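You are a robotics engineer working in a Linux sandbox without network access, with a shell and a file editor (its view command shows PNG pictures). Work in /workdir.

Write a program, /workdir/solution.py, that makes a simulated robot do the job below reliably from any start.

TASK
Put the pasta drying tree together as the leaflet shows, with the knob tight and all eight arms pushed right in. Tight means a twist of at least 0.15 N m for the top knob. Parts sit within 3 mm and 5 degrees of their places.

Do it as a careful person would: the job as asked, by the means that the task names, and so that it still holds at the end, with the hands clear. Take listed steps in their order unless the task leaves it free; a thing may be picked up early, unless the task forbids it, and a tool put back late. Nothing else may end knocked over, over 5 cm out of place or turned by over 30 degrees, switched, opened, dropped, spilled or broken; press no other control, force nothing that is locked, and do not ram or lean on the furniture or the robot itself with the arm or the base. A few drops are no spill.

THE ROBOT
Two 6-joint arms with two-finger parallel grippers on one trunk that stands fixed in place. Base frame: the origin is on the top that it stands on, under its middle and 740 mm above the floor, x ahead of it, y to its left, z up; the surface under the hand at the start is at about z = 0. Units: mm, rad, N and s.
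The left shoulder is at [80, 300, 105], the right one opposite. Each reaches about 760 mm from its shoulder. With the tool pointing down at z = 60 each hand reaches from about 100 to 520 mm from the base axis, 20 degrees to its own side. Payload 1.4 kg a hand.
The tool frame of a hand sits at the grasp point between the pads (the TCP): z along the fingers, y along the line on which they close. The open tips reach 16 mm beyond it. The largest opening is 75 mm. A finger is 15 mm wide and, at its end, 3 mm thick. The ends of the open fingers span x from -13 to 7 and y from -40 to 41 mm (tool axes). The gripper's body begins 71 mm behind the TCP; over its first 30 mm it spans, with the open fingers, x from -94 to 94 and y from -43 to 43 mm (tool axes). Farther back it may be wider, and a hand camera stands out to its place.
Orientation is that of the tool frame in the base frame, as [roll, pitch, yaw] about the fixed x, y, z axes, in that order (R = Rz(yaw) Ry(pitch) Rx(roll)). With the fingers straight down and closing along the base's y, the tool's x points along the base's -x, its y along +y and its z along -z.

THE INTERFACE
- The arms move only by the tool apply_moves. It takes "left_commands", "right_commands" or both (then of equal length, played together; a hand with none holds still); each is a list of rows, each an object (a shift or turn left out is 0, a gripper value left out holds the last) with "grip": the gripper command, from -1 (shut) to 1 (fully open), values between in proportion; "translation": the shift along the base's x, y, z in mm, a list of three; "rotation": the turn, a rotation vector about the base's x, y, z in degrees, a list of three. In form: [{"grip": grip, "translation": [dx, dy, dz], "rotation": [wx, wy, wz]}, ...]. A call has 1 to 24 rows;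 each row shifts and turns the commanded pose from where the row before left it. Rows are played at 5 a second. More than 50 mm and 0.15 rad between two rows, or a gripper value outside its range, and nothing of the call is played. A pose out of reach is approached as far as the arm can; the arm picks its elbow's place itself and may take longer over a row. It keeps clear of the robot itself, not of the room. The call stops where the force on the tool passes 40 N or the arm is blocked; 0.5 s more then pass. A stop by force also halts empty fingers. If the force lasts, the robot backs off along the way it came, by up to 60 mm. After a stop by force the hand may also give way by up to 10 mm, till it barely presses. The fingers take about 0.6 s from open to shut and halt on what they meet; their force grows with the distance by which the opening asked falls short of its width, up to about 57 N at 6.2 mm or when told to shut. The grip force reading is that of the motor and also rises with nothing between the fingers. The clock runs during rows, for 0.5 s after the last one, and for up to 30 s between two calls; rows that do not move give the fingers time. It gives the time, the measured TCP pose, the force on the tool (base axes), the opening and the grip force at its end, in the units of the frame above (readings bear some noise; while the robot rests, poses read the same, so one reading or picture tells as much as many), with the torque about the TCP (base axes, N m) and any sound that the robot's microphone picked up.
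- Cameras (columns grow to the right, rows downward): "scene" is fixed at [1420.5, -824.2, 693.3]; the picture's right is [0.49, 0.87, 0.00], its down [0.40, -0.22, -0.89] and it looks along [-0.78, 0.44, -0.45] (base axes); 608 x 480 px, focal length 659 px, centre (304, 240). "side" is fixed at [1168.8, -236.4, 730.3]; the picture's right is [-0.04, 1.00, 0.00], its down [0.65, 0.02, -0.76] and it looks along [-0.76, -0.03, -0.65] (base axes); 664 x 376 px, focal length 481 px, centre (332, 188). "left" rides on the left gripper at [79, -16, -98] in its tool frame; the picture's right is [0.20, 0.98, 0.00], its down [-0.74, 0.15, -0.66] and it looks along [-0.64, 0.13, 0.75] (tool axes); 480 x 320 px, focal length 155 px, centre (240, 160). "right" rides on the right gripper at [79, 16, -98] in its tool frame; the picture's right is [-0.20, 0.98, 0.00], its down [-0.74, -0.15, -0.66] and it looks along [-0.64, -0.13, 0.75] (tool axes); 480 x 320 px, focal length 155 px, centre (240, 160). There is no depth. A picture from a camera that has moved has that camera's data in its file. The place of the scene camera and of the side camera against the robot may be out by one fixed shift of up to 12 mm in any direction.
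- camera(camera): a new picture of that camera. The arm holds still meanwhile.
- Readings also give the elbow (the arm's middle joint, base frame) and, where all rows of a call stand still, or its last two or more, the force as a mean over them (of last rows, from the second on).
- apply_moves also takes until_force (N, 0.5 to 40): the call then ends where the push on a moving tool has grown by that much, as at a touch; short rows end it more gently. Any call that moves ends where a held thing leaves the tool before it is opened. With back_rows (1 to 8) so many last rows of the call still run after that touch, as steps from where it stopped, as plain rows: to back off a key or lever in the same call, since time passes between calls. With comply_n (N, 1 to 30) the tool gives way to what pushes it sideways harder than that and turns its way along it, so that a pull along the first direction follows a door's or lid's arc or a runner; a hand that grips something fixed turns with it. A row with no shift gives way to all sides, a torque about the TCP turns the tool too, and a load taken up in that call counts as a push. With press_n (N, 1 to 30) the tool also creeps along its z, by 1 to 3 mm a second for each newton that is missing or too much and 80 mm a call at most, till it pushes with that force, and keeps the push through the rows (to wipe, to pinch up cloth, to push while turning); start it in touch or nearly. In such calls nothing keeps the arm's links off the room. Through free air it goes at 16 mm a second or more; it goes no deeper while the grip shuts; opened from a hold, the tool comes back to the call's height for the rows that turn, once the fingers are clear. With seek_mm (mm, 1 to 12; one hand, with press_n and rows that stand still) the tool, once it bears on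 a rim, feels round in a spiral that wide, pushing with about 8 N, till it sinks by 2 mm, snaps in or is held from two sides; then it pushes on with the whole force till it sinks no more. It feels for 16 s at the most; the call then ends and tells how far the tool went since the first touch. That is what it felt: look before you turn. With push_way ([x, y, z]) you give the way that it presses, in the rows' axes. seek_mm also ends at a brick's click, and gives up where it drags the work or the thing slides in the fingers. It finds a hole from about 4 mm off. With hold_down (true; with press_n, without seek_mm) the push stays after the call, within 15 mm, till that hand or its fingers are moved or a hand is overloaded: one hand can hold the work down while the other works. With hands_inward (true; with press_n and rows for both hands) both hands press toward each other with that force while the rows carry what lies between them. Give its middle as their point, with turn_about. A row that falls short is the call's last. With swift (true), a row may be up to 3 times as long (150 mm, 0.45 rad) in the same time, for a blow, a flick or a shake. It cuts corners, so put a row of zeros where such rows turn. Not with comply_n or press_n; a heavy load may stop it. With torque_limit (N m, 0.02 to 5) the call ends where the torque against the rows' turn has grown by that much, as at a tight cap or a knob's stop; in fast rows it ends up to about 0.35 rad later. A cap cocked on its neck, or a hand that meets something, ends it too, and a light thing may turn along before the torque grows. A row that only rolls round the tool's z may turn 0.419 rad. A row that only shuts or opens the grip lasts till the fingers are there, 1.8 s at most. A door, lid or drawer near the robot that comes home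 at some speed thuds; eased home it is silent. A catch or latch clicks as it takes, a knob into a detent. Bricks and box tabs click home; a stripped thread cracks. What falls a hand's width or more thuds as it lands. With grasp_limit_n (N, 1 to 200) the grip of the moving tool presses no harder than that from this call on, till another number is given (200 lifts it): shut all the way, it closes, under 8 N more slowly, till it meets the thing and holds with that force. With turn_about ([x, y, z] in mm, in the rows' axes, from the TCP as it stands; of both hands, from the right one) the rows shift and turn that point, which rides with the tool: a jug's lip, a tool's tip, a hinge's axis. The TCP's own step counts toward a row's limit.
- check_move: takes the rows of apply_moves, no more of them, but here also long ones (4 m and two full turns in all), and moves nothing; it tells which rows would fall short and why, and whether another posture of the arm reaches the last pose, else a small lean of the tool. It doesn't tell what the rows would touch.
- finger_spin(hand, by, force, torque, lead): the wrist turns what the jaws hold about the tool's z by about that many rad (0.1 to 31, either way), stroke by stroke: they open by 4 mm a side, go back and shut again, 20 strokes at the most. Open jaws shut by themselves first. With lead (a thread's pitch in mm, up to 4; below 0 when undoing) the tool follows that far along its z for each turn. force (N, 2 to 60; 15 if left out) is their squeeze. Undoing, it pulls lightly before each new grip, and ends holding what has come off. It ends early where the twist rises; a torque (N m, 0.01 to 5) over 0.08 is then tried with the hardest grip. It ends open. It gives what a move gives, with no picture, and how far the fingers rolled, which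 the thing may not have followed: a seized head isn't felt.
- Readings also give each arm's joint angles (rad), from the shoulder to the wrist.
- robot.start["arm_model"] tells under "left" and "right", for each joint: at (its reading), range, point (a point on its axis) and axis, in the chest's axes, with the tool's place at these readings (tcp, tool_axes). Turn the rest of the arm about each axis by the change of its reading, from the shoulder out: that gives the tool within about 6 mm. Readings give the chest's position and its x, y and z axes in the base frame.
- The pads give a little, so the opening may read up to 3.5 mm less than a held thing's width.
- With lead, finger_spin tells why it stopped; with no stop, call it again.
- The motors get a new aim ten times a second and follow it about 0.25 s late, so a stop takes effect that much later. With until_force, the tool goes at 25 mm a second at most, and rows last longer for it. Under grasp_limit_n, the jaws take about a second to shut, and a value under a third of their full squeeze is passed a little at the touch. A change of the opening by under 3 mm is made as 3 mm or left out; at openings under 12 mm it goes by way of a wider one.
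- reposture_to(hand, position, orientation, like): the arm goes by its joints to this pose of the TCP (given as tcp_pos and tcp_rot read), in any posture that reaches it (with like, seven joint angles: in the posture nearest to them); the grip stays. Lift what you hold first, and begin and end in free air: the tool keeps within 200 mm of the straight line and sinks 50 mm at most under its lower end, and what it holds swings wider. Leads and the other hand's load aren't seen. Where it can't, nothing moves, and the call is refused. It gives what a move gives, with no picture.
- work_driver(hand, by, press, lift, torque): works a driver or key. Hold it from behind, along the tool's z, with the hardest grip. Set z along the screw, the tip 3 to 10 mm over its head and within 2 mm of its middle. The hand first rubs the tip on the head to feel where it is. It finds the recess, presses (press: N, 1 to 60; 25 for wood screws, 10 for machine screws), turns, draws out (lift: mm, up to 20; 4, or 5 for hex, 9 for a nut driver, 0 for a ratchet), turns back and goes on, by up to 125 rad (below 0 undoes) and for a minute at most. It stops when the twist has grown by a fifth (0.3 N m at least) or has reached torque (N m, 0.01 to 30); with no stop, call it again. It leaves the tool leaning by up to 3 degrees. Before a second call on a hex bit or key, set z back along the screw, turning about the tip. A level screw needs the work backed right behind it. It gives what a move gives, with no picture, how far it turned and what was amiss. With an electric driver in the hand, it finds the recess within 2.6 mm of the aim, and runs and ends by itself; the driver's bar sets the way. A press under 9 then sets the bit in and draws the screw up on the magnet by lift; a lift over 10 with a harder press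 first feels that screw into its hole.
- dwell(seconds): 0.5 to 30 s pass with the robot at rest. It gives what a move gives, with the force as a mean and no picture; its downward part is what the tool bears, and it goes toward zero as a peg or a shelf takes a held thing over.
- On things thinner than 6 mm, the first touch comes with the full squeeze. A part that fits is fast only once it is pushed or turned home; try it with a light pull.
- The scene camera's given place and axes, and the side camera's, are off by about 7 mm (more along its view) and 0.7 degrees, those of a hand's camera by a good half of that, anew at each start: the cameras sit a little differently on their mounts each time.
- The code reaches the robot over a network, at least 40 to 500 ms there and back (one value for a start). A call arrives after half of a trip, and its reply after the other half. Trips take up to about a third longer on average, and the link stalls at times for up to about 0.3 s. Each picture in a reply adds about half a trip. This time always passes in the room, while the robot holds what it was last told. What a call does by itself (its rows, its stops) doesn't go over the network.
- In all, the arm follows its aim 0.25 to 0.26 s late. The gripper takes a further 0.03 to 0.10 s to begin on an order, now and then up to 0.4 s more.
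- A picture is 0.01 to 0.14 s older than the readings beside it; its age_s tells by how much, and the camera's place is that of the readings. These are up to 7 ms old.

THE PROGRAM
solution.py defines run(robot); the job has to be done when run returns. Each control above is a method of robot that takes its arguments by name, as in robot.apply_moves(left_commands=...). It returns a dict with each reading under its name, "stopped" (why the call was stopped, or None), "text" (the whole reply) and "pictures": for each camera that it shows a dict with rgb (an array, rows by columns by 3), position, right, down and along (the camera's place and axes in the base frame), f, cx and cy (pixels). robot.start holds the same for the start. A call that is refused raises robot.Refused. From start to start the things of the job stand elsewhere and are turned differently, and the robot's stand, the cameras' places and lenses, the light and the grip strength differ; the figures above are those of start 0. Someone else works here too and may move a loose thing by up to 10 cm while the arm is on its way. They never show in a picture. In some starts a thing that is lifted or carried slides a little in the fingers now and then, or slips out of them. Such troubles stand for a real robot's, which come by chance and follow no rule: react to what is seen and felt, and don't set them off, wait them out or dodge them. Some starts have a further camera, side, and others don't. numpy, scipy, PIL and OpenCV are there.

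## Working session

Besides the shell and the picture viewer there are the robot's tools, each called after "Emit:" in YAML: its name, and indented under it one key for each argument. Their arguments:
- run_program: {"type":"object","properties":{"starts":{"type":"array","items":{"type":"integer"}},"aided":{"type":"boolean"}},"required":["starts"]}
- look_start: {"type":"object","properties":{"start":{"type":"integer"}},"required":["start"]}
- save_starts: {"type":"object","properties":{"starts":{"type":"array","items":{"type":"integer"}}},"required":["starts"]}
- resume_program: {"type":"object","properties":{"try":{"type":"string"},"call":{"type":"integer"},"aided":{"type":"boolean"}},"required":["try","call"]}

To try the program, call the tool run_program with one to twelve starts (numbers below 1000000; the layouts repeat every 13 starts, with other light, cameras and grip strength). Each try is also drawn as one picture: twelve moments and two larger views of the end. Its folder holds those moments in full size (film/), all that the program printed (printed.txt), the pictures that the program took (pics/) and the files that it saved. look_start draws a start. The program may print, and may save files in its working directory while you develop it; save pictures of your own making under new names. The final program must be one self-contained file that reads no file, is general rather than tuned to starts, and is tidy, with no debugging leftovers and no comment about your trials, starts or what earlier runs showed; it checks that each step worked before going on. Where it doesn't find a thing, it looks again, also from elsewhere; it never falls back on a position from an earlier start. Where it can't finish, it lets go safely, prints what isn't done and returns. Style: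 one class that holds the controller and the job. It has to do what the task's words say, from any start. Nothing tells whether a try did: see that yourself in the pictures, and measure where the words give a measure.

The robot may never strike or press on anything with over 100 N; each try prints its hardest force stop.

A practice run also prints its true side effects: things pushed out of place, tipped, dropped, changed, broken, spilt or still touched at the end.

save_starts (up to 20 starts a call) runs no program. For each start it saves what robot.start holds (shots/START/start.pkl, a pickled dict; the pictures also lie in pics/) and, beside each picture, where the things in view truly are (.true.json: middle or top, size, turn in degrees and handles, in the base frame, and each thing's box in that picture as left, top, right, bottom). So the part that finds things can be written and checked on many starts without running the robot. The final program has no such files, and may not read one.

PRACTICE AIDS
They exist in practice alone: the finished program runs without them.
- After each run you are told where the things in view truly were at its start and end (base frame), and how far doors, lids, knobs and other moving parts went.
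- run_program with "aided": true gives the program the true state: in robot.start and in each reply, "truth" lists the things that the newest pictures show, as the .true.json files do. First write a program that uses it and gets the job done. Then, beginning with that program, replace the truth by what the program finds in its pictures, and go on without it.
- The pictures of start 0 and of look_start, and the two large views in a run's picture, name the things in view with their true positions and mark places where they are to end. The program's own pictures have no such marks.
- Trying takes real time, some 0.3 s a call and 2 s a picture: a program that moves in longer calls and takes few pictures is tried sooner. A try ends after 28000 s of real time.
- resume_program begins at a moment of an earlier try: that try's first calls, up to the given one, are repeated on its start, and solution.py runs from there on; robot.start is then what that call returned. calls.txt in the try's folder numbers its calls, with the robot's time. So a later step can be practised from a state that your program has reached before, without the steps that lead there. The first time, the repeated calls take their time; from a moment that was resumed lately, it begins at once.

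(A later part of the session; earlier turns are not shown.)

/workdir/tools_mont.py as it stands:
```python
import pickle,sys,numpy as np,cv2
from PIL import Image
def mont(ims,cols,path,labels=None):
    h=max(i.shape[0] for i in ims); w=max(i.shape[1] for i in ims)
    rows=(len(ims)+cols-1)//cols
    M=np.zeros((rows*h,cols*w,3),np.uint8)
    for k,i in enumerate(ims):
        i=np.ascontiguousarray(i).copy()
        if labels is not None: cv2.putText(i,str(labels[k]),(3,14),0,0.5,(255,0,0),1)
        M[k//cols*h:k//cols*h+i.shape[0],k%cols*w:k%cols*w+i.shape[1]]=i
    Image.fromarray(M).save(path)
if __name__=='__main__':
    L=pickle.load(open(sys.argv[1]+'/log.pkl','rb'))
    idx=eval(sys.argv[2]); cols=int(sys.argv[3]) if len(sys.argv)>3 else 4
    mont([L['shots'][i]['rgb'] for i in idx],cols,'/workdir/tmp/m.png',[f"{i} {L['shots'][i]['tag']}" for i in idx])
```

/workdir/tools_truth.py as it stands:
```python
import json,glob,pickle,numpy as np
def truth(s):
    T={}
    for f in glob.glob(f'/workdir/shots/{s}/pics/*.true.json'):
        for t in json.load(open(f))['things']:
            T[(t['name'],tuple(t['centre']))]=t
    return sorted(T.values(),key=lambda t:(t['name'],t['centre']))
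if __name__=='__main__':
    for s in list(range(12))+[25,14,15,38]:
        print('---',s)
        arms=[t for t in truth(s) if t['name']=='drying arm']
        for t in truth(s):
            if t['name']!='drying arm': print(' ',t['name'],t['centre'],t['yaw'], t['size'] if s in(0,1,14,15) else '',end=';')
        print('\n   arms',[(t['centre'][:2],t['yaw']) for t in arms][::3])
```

```bash
cd /workdir && cat src/job.py src/knob.py src/arms.py src/dev.py src/x1.py src/x2.py src/x4.py
```

```text
    # ------------------------------------------------------------ grasping and placing

    BACK = 58

    @staticmethod
    def gape(width):
        """The opening with which the fingers come to a thing of this width, and leave it."""
        return min(75.0, width + (22 if width > 20 else 12))

    def strain(self, hand, stages, opening, scene):
        """What it costs to pass through tool poses (stage, choice); infinite where it can't be done."""
        q = ik(hand, stages)
        spare = leeway(q).min(0)
        cost = np.where(spare > self.room.LEEWAY, 12 * ramp(spare, 25 * DEG, 0) ** 3, np.inf)
        wrist = norm((stages @ pose(p=-TOOL))[..., :2, 3] - BASE[hand][:2]).min(0)
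        cost += 4 * ramp(wrist, 150, 50) ** 2 + 2 * ramp(q[..., 2].min(0), 55 * DEG, 20 * DEG) ** 2
        room = np.full(len(cost), np.inf)
        for stage in q:
            fit = np.isfinite(cost)
            if fit.any():
                room[fit] = np.minimum(room[fit], self.room.clearance(hand, stage[fit], opening, scene))
                cost[room < 1.5] = np.inf
        return cost + 5 * ramp(room, 12, 0) ** 2

    def fitness(self, hand, tools, way, width, scene):
        """The cost of tool poses at which a part is taken or left. If it moves sideways, the camera has to lead."""
        cost, leads = np.full(len(tools), np.inf), (tools[:, :2, 0] @ way[:2] <= -0.4 * norm(way[:2]))
        T = tools[leads]
        cost[leads] = self.strain(hand, np.array([T, T @ shift(z=-self.BACK), moved(T, way)]), self.gape(width), scene)
        if way[2] < 0.5 * norm(way):
            cost += 3 * ramp(tools[:, :3, 2] @ unit(way), -0.35, 0.1) + 2 * tools[:, 2, 1] ** 2
        return cost

    def rate(self, hand, part, places, way):
        """For each grasp of a part: the least cost of having it at one of these places, from where it moves by
        way, and the grasp's symmetric twin that has this cost."""
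        poses, widths, _ = part.shape.grasps
        frames = np.reshape(places, (-1, 1, 1, 4, 4))
        twins = np.broadcast_to(part.shape.symmetries[:, None] @ poses, (len(frames), len(part.shape.symmetries)) + poses.shape)
        tools, twins = (a.reshape(-1, len(poses), 4, 4) for a in (frames @ twins, twins))
        cost, scene = np.full(tools.shape[:2], np.inf), self.room.scene([part])
        for width in np.unique(widths):
            chosen = (widths == width) & (tools[..., 2, 2] < 0.6)
            cost[chosen] = self.fitness(hand, tools[chosen], way, width, scene)
        return cost.min(0), twins[cost.argmin(0), np.arange(len(poses))]

    def rates(self, part, places, way=40 * EZ, hands=HANDS):
        return {hand: self.rate(hand, part, places, way) for hand in hands}

    @staticmethod
    def choose(part, start, goal):
        """The best grasp to take a part from one rated place to another: its cost, hand, pose and width."""
        _, widths, costs = part.shape.grasps
        totals = {hand: costs + start[hand][0] + goal[hand][0] for hand in goal}
        hand = min(totals, key=lambda hand: totals[hand].min())
        best = totals[hand].argmin()
        return totals[hand][best], hand, start[hand][1][best], widths[best]

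    def spots(self, part, count):
        """Some poses in which a part could lie on the table, clear of everything and of the tree's site."""
        rng, room, shape, n = self.rng, self.room, part.shape, 4000
        spots = shift(rng.uniform(80, 620, n), rng.uniform(-700, 220, n)) @ rz(rng.uniform(0, 2 * np.pi, n))
        spots = spots @ np.array(shape.rests)[rng.integers(len(shape.rests), size=n)]
        centres, radii = carry(spots, shape.balls), shape.balls[:, 3]
        apart = room.lookup(room.table, centres[..., :2])
        for other, T in room.scene([part]) + [(self.part['lower foot'].shape, self.site @ R) for R in rz(circle(4)[:2])]:
            apart = np.minimum(apart, to_boxes(apply(inv(T), centres), other.boxes))
        return spots[np.argsort(-np.minimum((apart - radii).min(1), 30), kind='stable')[:count]]

    def fetch(self, part, goals, way=40 * EZ, hands=HANDS):
        """Gets a part into a hand that can take it to one of the goals, by way of the table if need be."""
        for fair in (12, 20, 30):
            start, goal = self.rates(part, self.world.place(part)), self.rates(part, goals, way, hands)
            direct, detours = self.choose(part, start, goal), []
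            for spot in self.spots(part, 70) if direct[0] > fair else ():
                between = self.rates(part, spot)
                first = self.choose(part, start, between)
                detours.append((first[0] + min(self.choose(part, between, goal)[0], 1000), first, spot))
            cost, first, spot = min(detours, key=lambda detour: detour[0], default=(np.inf, None, None))
            self.say('FETCH', part.name, 'direct %.1f' % direct[0], direct[1], 'detour %.1f' % cost, first and (first[:2], spot[:3, 3])) #D
            if direct[0] < cost:
                self.pick(direct[1], part, *direct[2:])
                return direct[1]
            if np.isinf(cost):
                break
            self.pick(first[1], part, *first[2:])
            self.put(first[1], spot)
        raise Failure(f'there is no way to grasp the {part.name}')

    def pick(self, hand, part, grasp, width):
        """Takes a part with the tool at a pose in the part's frame, and lifts it."""
        world = self.world
        self.say('PICK', hand, untwist(grasp) * U, ik(hand, world.place(part) @ grasp) / DEG) #D
        self.travel(hand, ik(hand, world.place(part) @ grasp @ shift(z=-self.BACK)))
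        self.grip(hand, self.gape(width))
        self.look(hand)
        self.say('hover', part.name, part.seen == world.looks, untwist(inv(world.place(hand)) @ world.place(part) @ grasp) * U, np.sqrt(np.diag(world.doubt(part, hand))) * U) #D
        if part.seen != world.looks:
            raise Failure(f"the {part.name} isn't where it was")
        tool = world.place(part) @ grasp
        self.approach(hand, tool, 24 * tool[:3, 2])
        self.say('at grasp', untwist(inv(world.place(hand)) @ world.place(part) @ grasp) * U) #D
        opening = self.grip(hand, 0, 8 if part in self.dowels else 40)
        if not width - 5 < opening < width + 3:
            self.release(hand, width)
            raise Failure(f'the fingers missed the {part.name}')
        world.attach(part, hand)
        world.loosen(part, sigmas((0.7, 4, 0.7), (4, 1.5, 4)), world.place(hand))
        world.constrain(part, hand, grasp, world.place(hand), sigmas((np.inf, 0.4, np.inf), (0.5, np.inf, 0.5)))
        self.held[hand], self.width[hand] = part, width
        self.slide(hand, moved(world.place(hand), 40 * EZ))
        self.look(hand)
        self.say('lifted', opening, part.seen == world.looks, untwist(part.pose @ grasp) * U, np.sqrt(np.diag(world.doubt(part, hand))) * U) #D

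    def release(self, hand, width):
        self.grip(hand, self.gape(width))
        self.held[hand] = None
        self.slide(hand, self.world.place(hand) @ shift(z=-self.BACK))

    def twin(self, hand, goals, way):
        """That one of the goals and their symmetric twins which suits the part as it is held."""
        part = self.held[hand]
        goals = (np.reshape(goals, (-1, 1, 4, 4)) @ part.shape.symmetries).reshape(-1, 4, 4)
        cost = self.fitness(hand, goals @ inv(part.pose), way, self.width[hand], self.room.scene([part]))
        if np.isinf(cost.min()):
            raise Failure(f"the {part.name} can't be put in its place as it is held")
        return goals[cost.argmin()]

    def put(self, hand, goals):
        """Sets the held part down on the table."""
        world, part = self.world, self.held[hand]
        goal = self.twin(hand, goals, 40 * EZ)
        self.travel(hand, ik(hand, moved(goal, 40 * EZ) @ inv(part.pose)))
        self.look(hand)
        self.slide(hand, moved(goal, -1.5 * EZ) @ inv(part.pose))
        self.say('put', untwist(inv(goal) @ world.place(part)) * U) #D
        world.reset(part, None, goal, sigmas(0.2, 0.1))
        world.loosen(part, sigmas((4, 4, 0), (0, 0, 2.5)), pose(p=apply(goal, part.shape.middle)))
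        self.release(hand, self.width[hand])
        self.look(hand)
        self.say('after put', part.seen == world.looks, untwist(inv(goal) @ world.place(part)) * U) #D

    def arm_at(self, hand, tools):
        """The balls of an arm and of what it holds, at these tool poses."""
        frames, part = chain(hand, ik(hand, tools)), self.held[hand]
        groups = [(tools, hand_balls(hand, 75))] + [(frames[i], balls) for i, balls in LINK_BALLS.items()]
        groups += [(tools @ part.pose, part.shape.balls)] if part else []
        return (np.vstack([carry(T, balls).reshape(-1, 3) for T, balls in groups]),
                np.concatenate([np.tile(balls[:, 3], len(tools)) for _, balls in groups]))

    def watch(self, hand, points, tools):
        """Brings the other hand's camera to where it shows these points from the side. True if there is such a place."""
        own = unit(apply(tools[0] @ self.world.cameras[hand].pose, (0, 0, 0)) - points.mean(0))
        return self.view(OTHER[hand], points, 130, 260, lambda away: -3 * (away @ own) ** 2 - 2 * away[:, 2] ** 2,
                         [self.arm_at(hand, tools)])

    def mate(self, hand, base, seat, mouth, depth, clear):
        """Lowers the held part into its seat, a pose in the base's frame. It enters at the point mouth, when it is
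        still depth above the seat, and is free of the base from clear on."""
        world, part = self.world, self.held[hand]
        seat = inv(world.place(base)) @ self.twin(hand, world.place(base) @ seat, (clear + 12) * EZ)

        def tool(height, aside=(0, 0)):
            return world.place(base) @ moved(seat, (*aside, height)) @ inv(part.pose)

        def state():
            return untwist(inv(world.place(base)) @ world.place(part) @ inv(seat) @ pose(p=apply(np.eye(4), mouth) - depth * EZ)) - np.r_[np.array(mouth) - depth * EZ, 0, 0, 0]

        def look():
            for camera in cameras:
                self.look(camera)
                self.say('   look', camera, [p.seen == world.looks for p in (part, base)], state() * U, np.sqrt(np.diag(world.doubt(part, base))) * U) #D

        self.travel(hand, ik(hand, tool(clear + 12)))
        points = apply(world.place(base), np.array(mouth) + [(0, 0, -12), (0, 0, 0), (0, 0, 12)])
        cameras = [hand] + [OTHER[hand]] * self.watch(hand, points, np.array([tool(depth), tool(0), tool(clear + 12)]))
        look()
        tip = apply(part.pose @ inv(seat), np.array(mouth) - depth * EZ)
        self.slide(hand, tool(depth + 5))
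        self.settle(hand, tool(depth + 5), point=tip)
        look()
        self.checkpoint(part.name.replace(' ', '_')) #D
        for aside in ((0, 0), (0.8, 0), (-0.8, 0), (0, 0.8), (0, -0.8)):
            self.slide(hand, tool(depth + 1.5, aside))
            self.say('  near', state() * U) #D
            self.settle(hand, tool(depth - 5, aside), rounds=1, learn=False)
            self.say('  tried', aside, state() * U, self.reply[hand + '_ft_force']) #D
            if state()[2] < depth - 2.5:
                break
            self.slide(hand, tool(depth + 5))
            look()
        else:
            raise Failure(f"the {part.name} doesn't go in")
        self.slide(hand, tool(-2), pace=6)
        self.say('  down', state() * U, self.reply[hand + '_ft_force']) #D
        self.settle(hand, tool(-3), rounds=1, learn=False)
        self.say('  home', state() * U, self.reply[hand + '_ft_force']) #D
        world.reset(part, base, seat, sigmas(0.5, 0.7))
        self.release(hand, self.width[hand])
        look()

    def fit(self, name, base, seat, mouth, depth, clear):
        part, base = self.part[name], self.part[base]
        hand = self.fetch(part, self.world.place(base) @ seat, (clear + 12) * EZ)
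        self.mate(hand, base, seat, mouth, depth, clear)

    def choose_site(self):
        """Where the lower foot is to lie."""
        world, room = self.world, self.room
        x, y, yaw = grid(np.arange(200, 440, 10), np.arange(-240, 40, 10), circle(24)[:12])
        sites = shift(x, y) @ rz(yaw)
        cross = np.vstack([self.part['lower foot'].shape.balls[:, :3] @ R[:3, :3] for R in rz(circle(4)[:2])])
        cost = np.hypot(x - 300, y + 100) / 25 + np.where(room.lookup(room.table, sites[:, :2, 3]) > 100, 0, np.inf)
        for part in world.parts:
            if part.name not in ('lower foot', 'dowel'):
                back = inv(world.place(part))
                balls = cross[:len(cross) // (2 if part.name == 'upper foot' else 1)]
                apart = to_boxes(apply(back, carry(sites, balls)), part.shape.boxes).min(1) - 15
                cost += 20 * ramp(apart, 25, 5)
        self.say('site', cost.min(), x[cost.argmin()], y[cost.argmin()], yaw[cost.argmin()] / DEG) #D
        return sites[cost.argmin()]

    def lay_foot(self):
        self.site = self.choose_site()
        self.put(self.fetch(self.part['lower foot'], self.site), self.site)

    STEPS = (('upper foot', 'lower foot', rz(np.pi / 2), (0, 0, 30), 30, 30),
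             ('post', 'upper foot', shift(z=2), (0, 0, 30), 28, 28),
             ('pale hub', 'post', shift(z=208), (0, 0, 290), 82, 92),
             ('collar', 'post', shift(z=234), (0, 0, 290), 56, 66),
             ('dark hub', 'post', shift(z=264) @ rz(np.pi / 4), (0, 0, 290), 26, 36))

    # ------------------------------------------------------------ the knob

    def arc(self, hand, axis, grasps, skip, opening):
        """The grasp that can go farthest round an upright axis, and its tool poses in clockwise order."""
        tools = axis @ rz(-circle(72))[:, None] @ grasps
        flat = tools.reshape(-1, 4, 4)
        good = self.strain(hand, np.array([flat, moved(flat, 16 * EZ)]), opening, self.room.scene(skip)) < 4
        runs = np.zeros((144, len(grasps)), int)
        for i, row in enumerate(np.tile(good.reshape(72, -1), (2, 1))):
            runs[i] = (runs[i - 1] + 1) * row
        end, best = np.unravel_index(runs.argmax(), runs.shape)
        return tools[np.arange(end - min(runs.max(), 30) + 1, end + 1) % 72, best]

    # ------------------------------------------------------------ the arms of the tree

    SOCKETS = rz(circle(4)) @ shift(29, 0, 13) @ ry(np.pi / 2)
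    DEPTH = 17

    def jog(self, lean=1.0, slide=0.7):
        """Allows for the tree having been nudged: the post leans in its feet, and these slide."""
        world, post = self.world, self.part['post']
        world.loosen(post, sigmas(0.1, (lean, lean, 0.4 * lean)), world.place(post) @ shift(z=28))
        world.loosen(self.part['lower foot'], sigmas((slide, slide, 0), (0, 0, 0.5 * slide)))

    def plant(self, hand, hub, socket):
        """Pushes the held arm into a socket."""
        world, dowel = self.world, self.held[hand]
        mouth = world.place(hub) @ socket
        seat = inv(mouth) @ self.twin(hand, mouth @ shift(z=85 - self.DEPTH), 40 * mouth[:3, 2])
        tip = apply(inv(seat), -self.DEPTH * EZ)

        def tool(depth, up=0.0):
            return world.place(hub) @ socket @ moved(seat, (-up, 0, self.DEPTH - depth)) @ inv(dowel.pose)

        def state():
            return apply(inv(world.place(hub) @ socket) @ world.place(dowel), tip) * [-1, 1, -1]

        def look():
            for camera in cameras:
                self.look(camera)
                axis = (inv(world.place(hub) @ socket) @ world.place(dowel) @ inv(seat))[:2, 2] * [-1, 1] / DEG #D
                self.say('   look', camera, [int(p.seen == world.looks) for p in (dowel, hub)], state(), axis, 'lean', apply(inv(mouth) @ world.place(hub) @ socket, (0, 0, 0)) * [-1, 1, -1], self.truth_in(hub, socket) if camera == cameras[-1] else '') #D

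        self.say('PLANT', hand, hub.name, mouth[:3, 2], ik(hand, tool(0)) / DEG, 'cam', apply(inv(mouth) @ tool(0) @ world.cameras[hand].pose, (0, 0, 0)), 'closing z %.2f' % tool(0)[2, 1]) #D
        self.travel(hand, ik(hand, tool(-30)))
        points = apply(mouth, [(0, 0, 2), (0, 0, 14), (0, 0, 40)])
        own = unit(apply(tool(0) @ world.cameras[hand].pose, (0, 0, 0)) - mouth[:3, 3])
        own = unit(np.cross(own, mouth[:3, 2]))
        watched = self.view(OTHER[hand], points, 110, 240, lambda away: 3 * (away @ own) ** 2 - 3 * (away @ mouth[:3, 2] - 0.45) ** 2,
                            [self.arm_at(hand, np.array([tool(-30), tool(25), tool(20) @ shift(z=-self.BACK)]))])
        cameras = [hand] + [OTHER[hand]] * watched
        self.say('observer', watched, apply(inv(mouth) @ world.place(world.cameras[OTHER[hand]]), (0, 0, 0))) #D
        self.checkpoint('plant%d' % sum(d.fitted for d in self.dowels)) #D
        look()
        for attempt in range(3):
            self.slide(hand, tool(-8, 0.6))
            for _ in range(3):
                self.settle(hand, tool(-8, 0.6), point=apply(dowel.pose, tip), rounds=2)
                self.say('  settled', state()) #D
                look()
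                if norm(state()[:2] - (0.6, 0)) < 0.8:
                    break
            mouth, sag = world.place(hub) @ socket, self.sag[hand].copy()
            goal = tool(5, 0.6)
            for _ in range(9):
                self.slide(hand, blend(world.place(hand), goal, np.array(0.45)))
                self.settle(hand, goal, rounds=1)
                self.say('  pushed', state(), 'miss', untwist(inv(goal) @ world.place(hand)) * U, self.reply[hand + '_ft_force']) #D
                self.jog()
                world.loosen(dowel, sigmas(0.3, (0.2, 1, 0.2)), world.place(hand))
                look()
                depth, lean = state()[2], -apply(inv(mouth) @ world.place(hub) @ socket, (0, 0, 0))[2]
                if depth > self.DEPTH - 1 and lean > 2 or lean > 20:
                    break
                goal = tool(depth + np.clip(13 - lean, 1, 6), 0.6 * (depth < 3))
            self.sag[hand] = sag
            if depth > self.DEPTH - 1.5:
                break
            self.slide(hand, tool(-28))
            self.jog()
            look()
        else:
            raise Failure("an arm doesn't go in")
        level = socket @ shift(z=-8)
        world.reset(dowel, hub, level @ ry(3 * DEG) @ inv(level) @ socket @ seat, sigmas((0.2, 0.2, 1.5), 0.1))
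        world.loosen(dowel, sigmas(0, (1, 1, 0)), world.place(hub) @ level)
        self.release(hand, 12)
        self.jog()
        look()
        dowel.fitted = True


import builtins, pickle, time, os, sys, traceback, copy
_f = open('log.txt', 'w')
np.set_printoptions(precision=2, suppress=True, linewidth=200)
def print(*a, **k): builtins.print(*a, file=_f, flush=True)
U = np.array([1, 1, 1, 57.3, 57.3, 57.3])
NAMES={'lower cross foot':'lower foot','upper cross foot':'upper foot','pasta tree post':'post','pale hub':'pale hub','dark hub':'dark hub','spacer collar':'collar','top knob':'knob','drying arm':'dowel'}

class Spy:
    """logs all calls"""
    def __init__(self, robot):
        self.robot = robot; self.start = robot.start; self.log = []; self.shots = []; self.plays = []; self.n = 0; self.truth = robot.start.get('truth'); self.owner = None; self.Refused = robot.Refused; self.t = 0; self.wall = 0
    def __getattr__(self, name):
        if name.startswith('__'): raise AttributeError(name)
        def f(**kw):
            t0 = time.time(); r = getattr(self.robot, name)(**kw); self.n += 1; self.wall += time.time() - t0
            if r.get('truth'): self.truth = r['truth']
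            self.t = r.get('time', self.t)
            self.log.append((name, {k: v for k, v in r.items() if k != 'pictures'}))
            extra = [l for l in r['text'].split('\n') if l and not l.startswith(('left_', 'right_', 'time', 'chest', 'taken', 'every row')) and 'joints allow' not in l]
            if r.get('stopped') or (extra and name != 'camera'): print('  |', self.n, name, r.get('stopped'), extra)
            if name == 'camera':
                w = self.owner.world; p = r['pictures'][kw['camera']]
                self.shots.append(dict(p, rgb=cv2.imencode('.png', np.asarray(p['rgb']))[1], cam=kw['camera'], n=self.n, joints=dict(w.joints), opening=dict(w.opening), truth=r.get('truth')))
            return r
        return f

class DevPickler(pickle.Pickler):
    def persistent_id(self, o):
        if isinstance(o, type) and globals().get(o.__name__) is o and o.__name__ in ('Shape', 'Body', 'World', 'Room', 'Picture', 'Spy', 'Dev'): return o.__name__
    def reducer_override(self, o):
        if type(o).__name__ in ('Shape', 'Body', 'World', 'Room', 'Picture'): return object.__new__, (type(o),), o.__dict__
        return NotImplemented
class DevUnpickler(pickle.Unpickler):
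    def persistent_load(self, n): return globals()[n]

class Dev(Assembler):
    def __init__(self, robot):
        spy = Spy(robot); super().__init__(spy); spy.owner = self; self.t0 = time.time(); self.c0 = time.process_time()
    def say(self, *a): print('[%d #%d t=%.0f]' % (self.robot.n, len(self.robot.shots), self.robot.t), *a)
    def snap(self, camera):
        self.flush(); p = super().snap(camera); self.pending = (camera, p, self.robot.shots[-1]); return p
    def call(self, name, **kw):
        self.flush(); return super().call(name, **kw)
    def play(self, commands, **kw):
        q0 = dict(self.world.joints); super().play(commands, **kw)
        for h, c in commands.items(): self.robot.plays.append((h, q0[h], c, self.world.joints[h], self.held[h] and self.held[h].name, self.robot.n))
    def flush(self):
        if getattr(self, 'pending', None):
            c, pic, shot = self.pending; self.pending = None; W = self.world; back = inv(W.place(W.cameras[c]))
            shot['camera'] = inv(back); shot['parts'] = [(p.name, W.place(p), p.seen == W.looks, p.missed == W.looks) for p in W.parts]
    def checkpoint(self, tag):
        self.flush()
        with open(f'ck_{tag}.pkl', 'wb') as f: DevPickler(f).dump(({k: v for k, v in self.__dict__.items() if k not in ('robot', 'reply', 't0', 'c0')}, self.robot.n))
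        self.say('CHECKPOINT', tag, 'wall %.0f robot %.0f cpu %.0f' % (time.time() - self.t0, self.robot.wall, time.process_time() - self.c0))
    def restore(self, path):
        state, n = DevUnpickler(open(path, 'rb')).load(); self.__dict__.update(state); self.robot.n = n
    def save(self):
        self.flush(); self.say('END wall %.0f robot %.0f cpu %.0f' % (time.time() - self.t0, self.robot.wall, time.process_time() - self.c0))
        pickle.dump({'log': self.robot.log, 'shots': self.robot.shots, 'plays': self.robot.plays, 'start': self.robot.start}, open('log.pkl', 'wb'))
    def true(self, name):
        return [(t['centre'], t['yaw'], t.get('tilt')) for t in self.robot.truth or () if NAMES.get(t['name']) == name]
    def cheat(self):
        SH={'lower foot':foot_shape(False),'upper foot':foot_shape(True),'post':post_shape(),'pale hub':hub_shape('pale',0),'dark hub':hub_shape('dark',np.pi/4),'collar':collar_shape(),'knob':knob_shape(),'dowel':dowel_shape()}
        for t in self.robot.truth:
            n=NAMES.get(t['name'])
            if not n: continue
            c=np.array(t['centre']);R=rz(t['yaw']*DEG)
            T=moved(R@rx(-np.pi/2),c-150*(R@rx(-np.pi/2))[:3,2]) if n=='post' else moved(R@rx(np.pi/2),c) if n=='dowel' else moved(R,[c[0],c[1],0])
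            b=self.world.add(n,SH[n],T,sigmas(0.2,0.1)); self.world.loosen(b,sigmas((2,2,0),(0,0,1.5)),pose(p=c))
            if n=='dowel': self.dowels.append(b)
            else: self.part[n]=b
        self.racks=[]
        for g in (self.dowels[:4],self.dowels[4:]):
            T=moved(g[0].pose@rx(-np.pi/2),0); T[:3,3]=np.mean([b.pose[:3,3] for b in g],0)*[1,1,0]
            self.racks.append(self.world.add('rack',rack_shape(),T,sigmas(0.2,0.1)))
    def resync(self, run, call):
        L = pickle.load(open(f'/workdir/runs/{run}/log.pkl', 'rb'))
        for h, q0, c, q1, held, n in L['plays']:
            if n <= call: self.aim[h] = fk(h, c[-1])
        self.robot.n = call
        for h in HANDS: self.world.read(h, ik(h, read_pose(self.reply, h))); self.world.opening[h] = self.reply[h + '_gripper_width']
    def truth_in(self, hub, socket):
        h = [t for t in self.robot.truth or () if NAMES.get(t['name']) == hub.name]
        if not h: return ''
        c = np.array(h[0]['centre']); e = (self.world.place(hub) @ socket @ shift(z=70))[:3, 3]
        t = min((t for t in self.robot.truth if t['name'] == 'drying arm'), key=lambda t: norm(np.array(t['centre']) - e), default=None)
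        return t and 'TRUE depth %.1f dowel %s %s %s hub %s %s %s' % (114 - norm(np.array(t['centre']) - c), t['centre'], t['yaw'], t['tilt'], h[0]['centre'], h[0]['yaw'], h[0]['tilt'])

def run(robot):
    d = Dev(robot)
    try:
        d.cheat()
        for c, shot in robot.start['pictures'].items():
            p = d.world.develop(c, shot); d.world.see(c, p)
            if c not in HANDS: d.room.note(c, p)
        for h in HANDS: d.rise(h)
        d.survey()
        d.say([(p.name, p.seen, p.missed) for p in d.world.parts])
        d.checkpoint('survey')
        d.lay_foot()
        for step in d.STEPS: d.fit(*step); d.checkpoint('done_' + step[0].replace(' ', '_'))
    except Exception:
        print(traceback.format_exc())
    finally:
        d.save()

def run(robot):
    d = Dev(robot)
    try:
        d.restore('/workdir/runs/016_start4/ck_screwed.pkl'); W = d.world; DS = dowel_shape()
        for b in W.parts:
            if b.name == 'dowel': b.shape = DS
            if 'hub' in b.name: b.shape = hub_shape(b.name[:4], 0 if b.name[0] == 'p' else np.pi / 4)
        d.slide('right', moved(W.place('right'), 30 * EZ)); d.park('right')
        for hub, a, hand in (('pale hub', 86, 'left'), ('pale hub', -94, 'right'), ('pale hub', 176, 'left'), ('pale hub', -4, 'right'),
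                             ('dark hub', 130, 'right'), ('dark hub', -140, 'left'), ('dark hub', -50, 'right'), ('dark hub', 40, 'left')):
            hub = d.part[hub]; S = W.place(hub) @ d.SOCKETS
            k = np.argmax(S[:, :3, 2] @ rz(a * DEG)[:3, 0])
            left = [b for b in d.dowels if not b.fitted and (b.pose[1, 3] > -100) == (hand == 'left')]
            dowel = min(left, key=lambda b: norm(b.pose[:2, 3] - S[k, :2, 3]))
            hand = d.fetch(dowel, S[k] @ shift(z=68), 40 * S[k, :3, 2], [hand])
            d.plant(hand, hub, d.SOCKETS[k]); d.checkpoint('planted%d' % sum(b.fitted for b in d.dowels))
    except Exception:
        print(traceback.format_exc())
    finally:
        d.save()

def run(robot):
    d = Dev(robot)
    try:
        for c, shot in robot.start['pictures'].items():
            p = d.world.develop(c, shot); d.world.see(c, p)
            if c not in HANDS: d.room.note(c, p)
        for h in HANDS: d.rise(h)
        for c in d.world.cameras: d.look(c)
        d.survey()
    except Exception:
        print(traceback.format_exc())
    finally:
        d.save()
```

```bash
cd /workdir && cat tools_dev.py tmp/hdr.py tmp/det.py lg; ./py tools_truth.py | head -200; nproc; free -g
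```

```text
import pickle,time,sys
for _f in ('kin','shapes','picture','finder','world','room','control'): exec(compile(open(f'/workdir/src/{_f}.py').read(),f'/workdir/src/{_f}.py','exec'))
from tools_mont import mont
from tools_truth import truth
np.set_printoptions(precision=2,suppress=True,linewidth=200)
NAMES={'lower cross foot':'lower foot','upper cross foot':'upper foot','pasta tree post':'post','pale hub':'pale hub','dark hub':'dark hub','spacer collar':'collar','top knob':'knob','drying arm':'dowel'}
SH={'lower foot':foot_shape(False),'upper foot':foot_shape(True),'post':post_shape(),'pale hub':hub_shape('pale',0),'dark hub':hub_shape('dark',np.pi/4),'collar':collar_shape(),'knob':knob_shape(),'dowel':dowel_shape()}
def true_pose(t):
    c=np.array(t['centre']);R=rz(t['yaw']*DEG)
    if t['name']=='pasta tree post': R=R@rx(-np.pi/2); return moved(R,c-150*R[:3,2])
    if t['name']=='drying arm': return moved(R@rx(np.pi/2),c)
    return moved(R,[c[0],c[1],0])
def overlay(W,name,pic,rgb,k=2):
    im=cv2.resize(np.asarray(rgb),None,fx=k,fy=k,interpolation=cv2.INTER_CUBIC); back=inv(W.place(W.cameras[name]))
    for p in W.parts:
        X=back@W.place(p); o=Outline(pic,p.shape,X,W.screen(name,[p]))
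        if len(o.points):
            for u in o.at(X)[0]: cv2.circle(im,tuple(np.round((u+.5)*k-.5).astype(int)),1,(0,0,255) if p.seen==W.looks else (255,0,0),-1)
    return im
def load(run):
    d=pickle.load(open(f'/workdir/runs/{run}/log.pkl','rb'))
    for s in d['shots']: s['rgb']=cv2.imdecode(s['rgb'],1)
    return d
def replay(W,s):
    for h in HANDS: W.read(h,s['joints'][h]); W.opening[h]=s['opening'][h]
    return W.develop(s['cam'],s)
def showmap(R,T=()):
    im=np.zeros(R.CELLS+(3,),np.uint8); im[R.table>-5]=(60,140,60); h=R.heights; im[h>0]=np.clip(np.stack([80+h*.6,h*.3,h*.3],-1),0,255)[h>0]
    im=cv2.resize(im,None,fx=2,fy=2,interpolation=cv2.INTER_NEAREST)
    for t in T:
        c=(np.array(t['centre'][:2])-R.CORNER[:2])/5
        if t['name']=='leaflet': cv2.polylines(im,[np.int32((apply(rz(t['yaw']*DEG),[(210,96,0),(-210,96,0),(-210,-96,0),(210,-96,0)])[:,:2]/5+c)[:,::-1])],True,(255,255,255))
        else: cv2.circle(im,(int(c[1]),int(c[0])),3,(255,255,0),-1)
    return im[::-1,::-1]
exec(open('/workdir/tools_dev.py').read())
src=open('/workdir/solution.py').read().replace("open('log.txt', 'w')","sys.stdout"); exec(compile(src,'/workdir/solution.py','exec'))
class Fake: Refused=Exception
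def offline(run):
    L=load(run); rb=Fake(); rb.start=L['start']; d=Dev(rb); d.cheat(); W=d.world
    for c in ('scene','side'): p=W.develop(c,rb.start['pictures'][c]); W.see(c,p); d.room.note(c,p)
    for sh in L['shots'][:12]: p=replay(W,sh); W.see(sh['cam'],p); d.room.note(sh['cam'],p)
    d.room.remap(); return d
def restored(run,tag):
    rb=Fake(); rb.start=pickle.load(open(f'/workdir/runs/{run}/log.pkl','rb'))['start']; d=Dev(rb); d.restore(f'/workdir/runs/{run}/ck_{tag}.pkl'); return d
exec(open('/workdir/tools_dev.py').read())
RACK=rack_shape()
SH['loaded']=Group([(RACK,np.eye(4))]+[(SH['dowel'],shift(x,0,18)@rx(np.pi/2)) for x in (-48,-16,16,48)])
NM={v:k for k,v in SH.items()}
def tr(s):
    out=[(NAMES[t['name']],np.array(t['centre']),t['yaw']) for t in truth(s) if t['name'] in NAMES]
    D=np.array([c for n,c,y in out if n=='dowel'])
    for g in (D[D[:,1]>-100],D[D[:,1]<-100]): out.append(('loaded',g.mean(0),0))
    return out
def report(s,W,name,pic,verbose):
    J=W.sway(W.cameras[name]); F=Finder(pic,W.place(W.cameras[name]),J@W.cov@J.T,W.screen(name)); T0=tr(s); rows=[]
    for outline,dark in F.patches([]):
        g=F.ground(centroid(outline),15); t=min(T0,key=lambda t:norm(t[1]-g)+(60 if t[0]=='dowel' else 0))
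        r=F.identify(outline,dark,SH.values(),W.rng)
        if not r: rows.append((s,name,t[0],norm(t[1]-g),None,0,0,0,dark,0)); continue
        sc,shape,T,fit=r[0]; rest=int(np.argmin([norm(R[2]-T[2]) for R in shape.rests]))
        rival=max([x[0] for x in r if x[1] is not shape or norm(x[2][2]-T[2])>1],default=0)
        rows.append((s,name,t[0],norm(t[1]-g),NM[shape]+('' if rest==0 else str(rest)),sc,fit[1],sc-rival,dark,fit[4]))
    return rows
if __name__=='__main__':
    rows=[];t0=time.time()
    for s in (0,1,2,3,5,6,7,8,9,10,11,25):
        L=load(f'031_start{s}'); W=World(L['start'],np.random.default_rng(0))
        for sh in L['shots']:
            if sys.argv[1]=='fixed' and sh['cam'] in HANDS or sys.argv[1]=='hand' and sh['cam'] not in HANDS: continue
            pic=replay(W,sh); W.see(sh['cam'],pic); rows+=report(s,W,sh['cam'],pic,0)
    pickle.dump(rows,open('tmp/det_%s.pkl'%sys.argv[1],'wb')); print('time',time.time()-t0)
    for n in SH:
        ok=[r for r in rows if r[4]==n and r[2]==n]
        if ok: print(n,len(ok),'score',np.percentile([r[5] for r in ok],[0,10,50]),'margin',np.percentile([r[7] for r in ok],[0,10,50]),'dark',np.percentile([r[8] for r in ok],[0,50,100]))
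    for r in sorted(rows,key=lambda r:-r[5]):
        if r[4]!=r[2] and r[5]>0.55: print('WRONG %d %s true %s d%.0f got %s sc %.2f sh %.2f m %.2f dark %.2f len %.0f'%r)
    print('none',[(r[0],r[1],r[2],round(r[8],2)) for r in rows if r[4] is None and r[3]<40][:30])
#!/bin/bash
# lg run [from] : compact log
cut -c1-${W:-200} /workdir/runs/$1/log.txt | sed 's/  */ /g; s/np.float64//g' | grep -v '^ *\(File\|~\|self\|\^\|Traceback\)' | tail -n +${2:-1}
--- 0
  dark hub [547.0, -530.0, 13.0] -1.0 [58.0, 58.0, 26.0];  leaflet [426.0, -649.0, 133.0] 134.0 [420.0, 193.0, 265.0];  lower cross foot [310.0, -325.0, 15.0] 78.0 [240.0, 40.0, 30.0];  pale hub [407.0, -185.0, 13.0] -136.0 [58.0, 58.0, 26.0];  pasta tree post [519.0, -335.0, 14.0] 142.0 [28.0, 28.0, 300.0];  spacer collar [185.0, -179.0, 15.0] -51.0 [36.0, 34.0, 30.0];  top knob [19.0, 167.0, 18.0] -118.0 [34.0, 34.0, 35.0];  upper cross foot [256.0, -39.0, 15.0] -86.0 [240.0, 40.0, 30.0];
   arms [([76.0, 139.0], 144.0), ([153.0, 82.0], 144.0), ([647.0, -406.0], 138.0)]
--- 1
  dark hub [563.0, -647.0, 13.0] -68.0 [58.0, 58.0, 26.0];  dowel rest [629.0, -432.0, 8.0] -102.0 [112.0, 128.0, 17.0];  lower cross foot [453.0, -194.0, 15.0] -29.0 [240.0, 40.0, 30.0];  pale hub [341.0, -339.0, 13.0] -82.0 [58.0, 58.0, 26.0];  pasta tree post [546.0, -340.0, 14.0] 134.0 [28.0, 28.0, 300.0];  spacer collar [271.0, -99.0, 15.0] -134.0 [36.0, 34.0, 30.0];  top knob [1.0, 196.0, 18.0] 59.0 [34.0, 34.0, 35.0];  upper cross foot [218.0, 49.0, 15.0] -135.0 [240.0, 40.0, 30.0];
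   arms [([74.0, 142.0], 137.0), ([144.0, 76.0], 137.0), ([644.0, -435.0], 168.0)]
--- 2
  dark hub [554.0, -598.0, 13.0] 165.0 ;  dowel rest [653.0, -408.0, 8.0] -122.0 ;  lower cross foot [414.0, -303.0, 15.0] -148.0 ;  pale hub [473.0, -527.0, 13.0] -131.0 ;  pasta tree post [482.0, -373.0, 14.0] 130.0 ;  spacer collar [144.0, -168.0, 15.0] 134.0 ;  top knob [23.0, 139.0, 18.0] -42.0 ;  upper cross foot [302.0, -120.0, 15.0] -38.0 ;
   arms [([130.0, 107.0], 149.0), ([212.0, 57.0], 149.0), ([666.0, -416.0], 148.0)]
--- 3
  dark hub [502.0, -559.0, 13.0] 147.0 ;  dowel rest [667.0, -380.0, 8.0] -130.0 ;  lower cross foot [392.0, -301.0, 15.0] 78.0 ;  pale hub [550.0, -455.0, 13.0] 141.0 ;  pasta tree post [532.0, -355.0, 14.0] 131.0 ;  spacer collar [424.0, -38.0, 15.0] 12.0 ;  top knob [69.0, 130.0, 18.0] 41.0 ;  upper cross foot [130.0, -145.0, 15.0] 129.0 ;
   arms [([172.0, 94.0], 126.0), ([228.0, 17.0], 126.0), ([679.0, -390.0], 140.0)]
--- 4
  dark hub [138.0, -751.0, 13.0] -150.0 ;  dowel rest [272.0, 104.0, 8.0] -175.0 ;  lower cross foot [258.0, -188.0, 15.0] 29.0 ;  pale hub [210.0, -359.0, 13.0] -81.0 ;  pasta tree post [213.0, -524.0, 14.0] 80.0 ;  spacer collar [104.0, 97.0, 15.0] 165.0 ;  top knob [311.0, 218.0, 18.0] 149.0 ;  upper cross foot [237.0, -33.0, 15.0] -169.0 ;
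   arms [([266.0, -639.0], 102.0), ([273.0, -670.0], 102.0), ([280.0, -701.0], 102.0)]
--- 5
  dark hub [527.0, -455.0, 13.0] 129.0 ;  leaflet [283.0, -582.0, 133.0] 136.0 ;  lower cross foot [159.0, -134.0, 15.0] 69.0 ;  pale hub [291.0, -331.0, 13.0] 162.0 ;  pasta tree post [480.0, -370.0, 14.0] 138.0 ;  spacer collar [259.0, -200.0, 15.0] -31.0 ;  top knob [-44.0, 142.0, 18.0] 1.0 ;  upper cross foot [387.0, -218.0, 15.0] 129.0 ;
   arms [([96.0, 131.0], 160.0), ([187.0, 98.0], 160.0), ([682.0, -396.0], 155.0)]
--- 6
  dark hub [476.0, -547.0, 13.0] 38.0 ;  dowel rest [673.0, -372.0, 8.0] -148.0 ;  lower cross foot [330.0, -207.0, 15.0] 65.0 ;  pale hub [426.0, -310.0, 13.0] 37.0 ;  pasta tree post [540.0, -335.0, 14.0] 132.0 ;  spacer collar [38.0, 131.0, 15.0] 86.0 ;  top knob [-146.0, 61.0, 18.0] -102.0 ;  upper cross foot [175.0, -54.0, 15.0] 46.0 ;
   arms [([117.0, 116.0], 129.0), ([178.0, 42.0], 129.0), ([681.0, -385.0], 122.0)]
--- 7
  dark hub [690.0, -505.0, 13.0] -110.0 ;  dowel rest [603.0, -349.0, 8.0] -124.0 ;  lower cross foot [275.0, -326.0, 15.0] 51.0 ;  pale hub [586.0, -190.0, 13.0] 31.0 ;  pasta tree post [437.0, -324.0, 14.0] 147.0 ;  spacer collar [47.0, -74.0, 15.0] 118.0 ;  top knob [120.0, 169.0, 18.0] -82.0 ;  upper cross foot [322.0, -97.0, 15.0] -121.0 ;
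   arms [([188.0, 87.0], 123.0), ([240.0, 6.0], 123.0), ([616.0, -358.0], 146.0)]
--- 8
  dark hub [85.0, -714.0, 13.0] -92.0 ;  dowel rest [291.0, 90.0, 8.0] -177.0 ;  lower cross foot [248.0, -430.0, 15.0] -5.0 ;  pale hub [195.0, -791.0, 13.0] -20.0 ;  pasta tree post [239.0, -550.0, 14.0] 90.0 ;  spacer collar [210.0, -280.0, 15.0] -161.0 ;  top knob [91.0, 145.0, 18.0] -81.0 ;  upper cross foot [268.0, -98.0, 15.0] -128.0 ;
   arms [([289.0, 139.0], 93.0), ([293.0, 43.0], 93.0), ([316.0, -659.0], 84.0)]
--- 9
  dark hub [206.0, -441.0, 13.0] -51.0 ;  dowel rest [300.0, 78.0, 8.0] 161.0 ;  lower cross foot [276.0, -209.0, 15.0] 128.0 ;  pale hub [57.0, -655.0, 13.0] 137.0 ;  pasta tree post [249.0, -535.0, 14.0] 93.0 ;  spacer collar [75.0, 51.0, 15.0] 22.0 ;  top knob [124.0, 190.0, 18.0] 4.0 ;  upper cross foot [223.0, -43.0, 15.0] -177.0 ;
   arms [([246.0, -613.0], 106.0), ([273.0, -705.0], 106.0), ([306.0, 94.0], 71.0)]
--- 10
  dark hub [588.0, -515.0, 13.0] -64.0 ;  leaflet [358.0, -617.0, 133.0] 130.0 ;  lower cross foot [321.0, -165.0, 15.0] 42.0 ;  pale hub [427.0, -262.0, 13.0] 176.0 ;  pasta tree post [498.0, -334.0, 14.0] 129.0 ;  spacer collar [99.0, -8.0, 15.0] -31.0 ;  top knob [-51.0, 122.0, 18.0] -76.0 ;  upper cross foot [207.0, -52.0, 15.0] -111.0 ;
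   arms [([119.0, 168.0], 138.0), ([190.0, 103.0], 138.0), ([709.0, -407.0], 149.0)]
--- 11
  dark hub [602.0, -642.0, 13.0] 57.0 ;  dowel rest [179.0, 104.0, 8.0] -154.0 ;  dowel rest [690.0, -447.0, 8.0] -153.0 ;  lower cross foot [429.0, -132.0, 15.0] 138.0 ;  pale hub [379.0, -335.0, 13.0] -47.0 ;  pasta tree post [520.0, -358.0, 14.0] 127.0 ;  spacer collar [128.0, -167.0, 15.0] 131.0 ;  upper cross foot [245.0, -229.0, 15.0] 36.0 ;
   arms [([158.0, 148.0], 116.0), ([200.0, 62.0], 116.0), ([697.0, -460.0], 117.0)]
--- 25
  dark hub [747.0, -506.0, 13.0] 81.0 ;  leaflet [389.0, -601.0, 133.0] 140.0 ;  lower cross foot [466.0, -240.0, 15.0] 38.0 ;  pale hub [512.0, -472.0, 13.0] 134.0 ;  pasta tree post [532.0, -309.0, 14.0] 129.0 ;  spacer collar [174.0, -214.0, 15.0] 73.0 ;  top knob [-17.0, 236.0, 18.0] 155.0 ;  upper cross foot [320.0, -92.0, 15.0] -134.0 ;
   arms [([101.0, 117.0], 162.0), ([193.0, 88.0], 162.0), ([666.0, -418.0], 126.0)]
--- 14
  dark hub [563.0, -647.0, 13.0] -68.0 [58.0, 58.0, 26.0];  dowel rest [629.0, -432.0, 8.0] -102.0 [112.0, 128.0, 17.0];  lower cross foot [453.0, -194.0, 15.0] -29.0 [240.0, 40.0, 30.0];  pale hub [341.0, -339.0, 13.0] -82.0 [58.0, 58.0, 26.0];  pasta tree post [546.0, -340.0, 14.0] 134.0 [28.0, 28.0, 300.0];  spacer collar [271.0, -99.0, 15.0] -134.0 [36.0, 34.0, 30.0];  top knob [1.0, 196.0, 18.0] 59.0 [34.0, 34.0, 35.0];  upper cross foot [218.0, 49.0, 15.0] -135.0 [240.0, 40.0, 30.0];
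   arms [([74.0, 142.0], 137.0), ([144.0, 76.0], 137.0), ([644.0, -435.0], 168.0)]
--- 15
  dark hub [554.0, -598.0, 13.0] 165.0 [58.0, 58.0, 26.0];  dowel rest [653.0, -408.0, 8.0] -122.0 [112.0, 128.0, 17.0];  lower cross foot [414.0, -303.0, 15.0] -148.0 [240.0, 40.0, 30.0];  pale hub [473.0, -527.0, 13.0] -131.0 [58.0, 58.0, 26.0];  pasta tree post [482.0, -373.0, 14.0] 130.0 [28.0, 28.0, 300.0];  spacer collar [144.0, -168.0, 15.0] 134.0 [36.0, 34.0, 30.0];  top knob [23.0, 139.0, 18.0] -42.0 [34.0, 34.0, 35.0];  upper cross foot [302.0, -120.0, 15.0] -38.0 [240.0, 40.0, 30.0];
   arms [([130.0, 107.0], 149.0), ([212.0, 57.0], 149.0), ([666.0, -416.0], 148.0)]
--- 38
  dark hub [747.0, -506.0, 13.0] 81.0 ;  leaflet [389.0, -601.0, 133.0] 140.0 ;  lower cross foot [466.0, -240.0, 15.0] 38.0 ;  pale hub [512.0, -472.0, 13.0] 134.0 ;  pasta tree post [532.0, -309.0, 14.0] 129.0 ;  spacer collar [174.0, -214.0, 15.0] 73.0 ;  top knob [-17.0, 236.0, 18.0] 155.0 ;  upper cross foot [320.0, -92.0, 15.0] -134.0 ;
   arms [([101.0, 117.0], 162.0), ([193.0, 88.0], 162.0), ([666.0, -418.0], 126.0)]
2
               total        used        free      shared  buff/cache   available
Mem:               3           0           3           0           0           3
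Swap:              0           0           0
```

```bash
cd /workdir && tail -45 runs/014_start4/solution.py; echo ------; tail -60 runs/016_start4/solution.py; ls runs | tail -30
```

```text
        self.flush(); self.say('END wall %.0f robot %.0f cpu %.0f' % (time.time() - self.t0, self.robot.wall, time.process_time() - self.c0))
        pickle.dump({'log': self.robot.log, 'shots': self.robot.shots, 'plays': self.robot.plays, 'start': self.robot.start}, open('log.pkl', 'wb'))
    def true(self, name):
        return [(t['centre'], t['yaw'], t.get('tilt')) for t in self.robot.truth or () if NAMES.get(t['name']) == name]
    def cheat(self):
        SH={'lower foot':foot_shape(False),'upper foot':foot_shape(True),'post':post_shape(),'pale hub':hub_shape('pale',0),'dark hub':hub_shape('dark',np.pi/4),'collar':collar_shape(),'knob':knob_shape(),'dowel':dowel_shape()}
        for t in self.robot.truth:
            n=NAMES.get(t['name'])
            if not n: continue
            c=np.array(t['centre']);R=rz(t['yaw']*DEG)
            T=moved(R@rx(-np.pi/2),c-150*(R@rx(-np.pi/2))[:3,2]) if n=='post' else moved(R@rx(np.pi/2),c) if n=='dowel' else moved(R,[c[0],c[1],0])
            b=self.world.add(n,SH[n],T,sigmas(0.2,0.1)); self.world.loosen(b,sigmas((2,2,0),(0,0,1.5)),pose(p=c))
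            if n=='dowel': self.dowels.append(b)
            else: self.part[n]=b
        self.racks=[]
        for g in (self.dowels[:4],self.dowels[4:]):
            T=moved(g[0].pose@rx(-np.pi/2),0); T[:3,3]=np.mean([b.pose[:3,3] for b in g],0)*[1,1,0]
            self.racks.append(self.world.add('rack',rack_shape(),T,sigmas(0.2,0.1)))

def run(robot):
    d = Dev(robot)
    try:
        d.restore('/workdir/runs/012_start4/ck_done_dark_hub.pkl'); W = d.world
        d.slide('right', W.place('right') @ shift(z=-15))
        knob, post = d.part['knob'], d.part['post']
        hand = d.fetch(knob, W.place(post) @ shift(z=296), 16 * EZ)
        def tools(h): return d.arc(hand, W.place(post) @ shift(z=290 + h), inv(knob.pose)[None], [knob], 56)
        T = tools(6); d.say('arc', len(T), ik(hand, T[0]) / DEG, ik(hand, T[-1]) / DEG)
        seat = inv(W.place(post)) @ moved(T[0], -6 * EZ) @ knob.pose
        def tool(h, a=0): return W.place(post) @ rz(-a) @ moved(seat, h * EZ) @ inv(knob.pose)
        def state(): return untwist(inv(W.place(post)) @ W.place(knob) @ inv(seat) @ shift(z=290)) * U - [0, 0, 290, 0, 0, 0]
        def look():
            for c in cams: d.look(c); d.say(' look', c, knob.seen == W.looks, state(), d.true('knob'))
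        d.travel(hand, ik(hand, tool(25)))
        pts = apply(W.place(post), [(0, 0, 296), (0, 0, 305), (0, 0, 320)])
        cams = [hand] + [OTHER[hand]] * d.watch(hand, pts, T[::3]); look()
        d.slide(hand, tool(15)); d.settle(hand, tool(15)); look(); d.checkpoint('knob_hover')
        d.slide(hand, tool(11)); d.settle(hand, tool(2), rounds=1, learn=False); d.say('pressed', state(), d.reply[hand + '_ft_force']); look()
        d.slide(hand, *[tool(2, a) for a in np.arange(1, len(T)) * 5 * DEG]); d.say('turned', state(), d.reply[hand + '_ft_force'], d.reply[hand + '_moment']); look()
        W.attach(knob, post); d.release(hand, 34); look(); d.checkpoint('knob_on')
        print(d.robot.truth)
    except Exception:
        print(traceback.format_exc())
    finally:
        d.save()
------
    def flush(self):
        if getattr(self, 'pending', None):
            c, pic, shot = self.pending; self.pending = None; W = self.world; back = inv(W.place(W.cameras[c]))
            shot['camera'] = inv(back); shot['parts'] = [(p.name, W.place(p), p.seen == W.looks, p.missed == W.looks) for p in W.parts]
    def checkpoint(self, tag):
        self.flush()
        with open(f'ck_{tag}.pkl', 'wb') as f: DevPickler(f).dump(({k: v for k, v in self.__dict__.items() if k not in ('robot', 'reply', 't0', 'c0')}, self.robot.n))
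        self.say('CHECKPOINT', tag, 'wall %.0f robot %.0f cpu %.0f' % (time.time() - self.t0, self.robot.wall, time.process_time() - self.c0))
    def restore(self, path):
        state, n = DevUnpickler(open(path, 'rb')).load(); self.__dict__.update(state); self.robot.n = n
    def save(self):
        self.flush(); self.say('END wall %.0f robot %.0f cpu %.0f' % (time.time() - self.t0, self.robot.wall, time.process_time() - self.c0))
        pickle.dump({'log': self.robot.log, 'shots': self.robot.shots, 'plays': self.robot.plays, 'start': self.robot.start}, open('log.pkl', 'wb'))
    def true(self, name):
        return [(t['centre'], t['yaw'], t.get('tilt')) for t in self.robot.truth or () if NAMES.get(t['name']) == name]
    def cheat(self):
        SH={'lower foot':foot_shape(False),'upper foot':foot_shape(True),'post':post_shape(),'pale hub':hub_shape('pale',0),'dark hub':hub_shape('dark',np.pi/4),'collar':collar_shape(),'knob':knob_shape(),'dowel':dowel_shape()}
        for t in self.robot.truth:
            n=NAMES.get(t['name'])
            if not n: continue
            c=np.array(t['centre']);R=rz(t['yaw']*DEG)
            T=moved(R@rx(-np.pi/2),c-150*(R@rx(-np.pi/2))[:3,2]) if n=='post' else moved(R@rx(np.pi/2),c) if n=='dowel' else moved(R,[c[0],c[1],0])
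            b=self.world.add(n,SH[n],T,sigmas(0.2,0.1)); self.world.loosen(b,sigmas((2,2,0),(0,0,1.5)),pose(p=c))
            if n=='dowel': self.dowels.append(b)
            else: self.part[n]=b
        self.racks=[]
        for g in (self.dowels[:4],self.dowels[4:]):
            T=moved(g[0].pose@rx(-np.pi/2),0); T[:3,3]=np.mean([b.pose[:3,3] for b in g],0)*[1,1,0]
            self.racks.append(self.world.add('rack',rack_shape(),T,sigmas(0.2,0.1)))

def run(robot):
    d = Dev(robot)
    try:
        d.restore('/workdir/runs/014_start4/ck_knob_on.pkl'); W = d.world
        c = DevUnpickler(open('/workdir/runs/015_start4/ck_screwed.pkl', 'rb')).load(); d.aim, d.sag, d.robot.n = c[0]['aim'], c[0]['sag'], c[1]
        d.call('dwell', seconds=0.5)
        knob, post = d.part['knob'], d.part['post']
        W.reset(knob, post, shift(z=290.4), sigmas(0.5, 0.5))
        grasps = shift(z=22) @ ry(np.pi - np.arange(50, 95, 10) * DEG)
        hand = 'right'
        A = inv(W.place(knob)) @ d.arc(hand, W.place(knob), grasps, [knob], 56)
        d.travel(hand, ik(hand, W.place(knob) @ A[0] @ shift(z=-58)))
        d.slide(hand, W.place(knob) @ A[0]); d.settle(hand, W.place(knob) @ A[0], rounds=1)
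        for i in range(5):
            d.grip(hand, 0, 20)
            for k in range(6):
                d.slide(hand, *(W.place(knob) @ A[3 * k + 1:3 * k + 4]), pace=30); b = untwist(inv(W.place(knob) @ A[3 * k + 3]) @ W.place(hand)) * U; m = d.reply[hand + '_moment']; f = d.reply[hand + '_ft_force']
                lag = ik(hand, d.aim[hand]) - d.sag[hand] - W.joints[hand]
                d.snap('left')
                d.say(i, k, b, m, f, lag / DEG, d.true('knob')[0][1], d.true('post')[0][1], d.true('lower foot'))
                if abs(d.true('post')[0][1] - 15) > 14: break
            d.grip(hand, 56)
            if abs(d.true('post')[0][1] - 15) > 8: break
            d.slide(hand, *(W.place(knob) @ A[-2::-1]), pace=40)
        d.slide(hand, W.place(hand) @ shift(z=-58)); W.loosen(d.part['lower foot'], sigmas((3, 3, 0), (0, 0, 15))); d.look('left'); d.look('right'); d.say(untwist(W.place(post)) * U, d.true('post')); d.checkpoint('screwed')
        print([t for t in d.robot.truth if 'knob' in t['name']])
    except Exception:
        print(traceback.format_exc())
    finally:
        d.save()
013_start4
014_start4
015_start4
016_start4
017_start4
018_start4
019_start4
020_start4
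021_start4
022_start4
023_start4
024_start4
025_start4
026_start4
027_start4
028_start4
029_start4
030_start4
031_start0
031_start1
031_start10
031_start11
031_start2
031_start25
031_start3
031_start5
031_start6
031_start7
031_start8
031_start9
```

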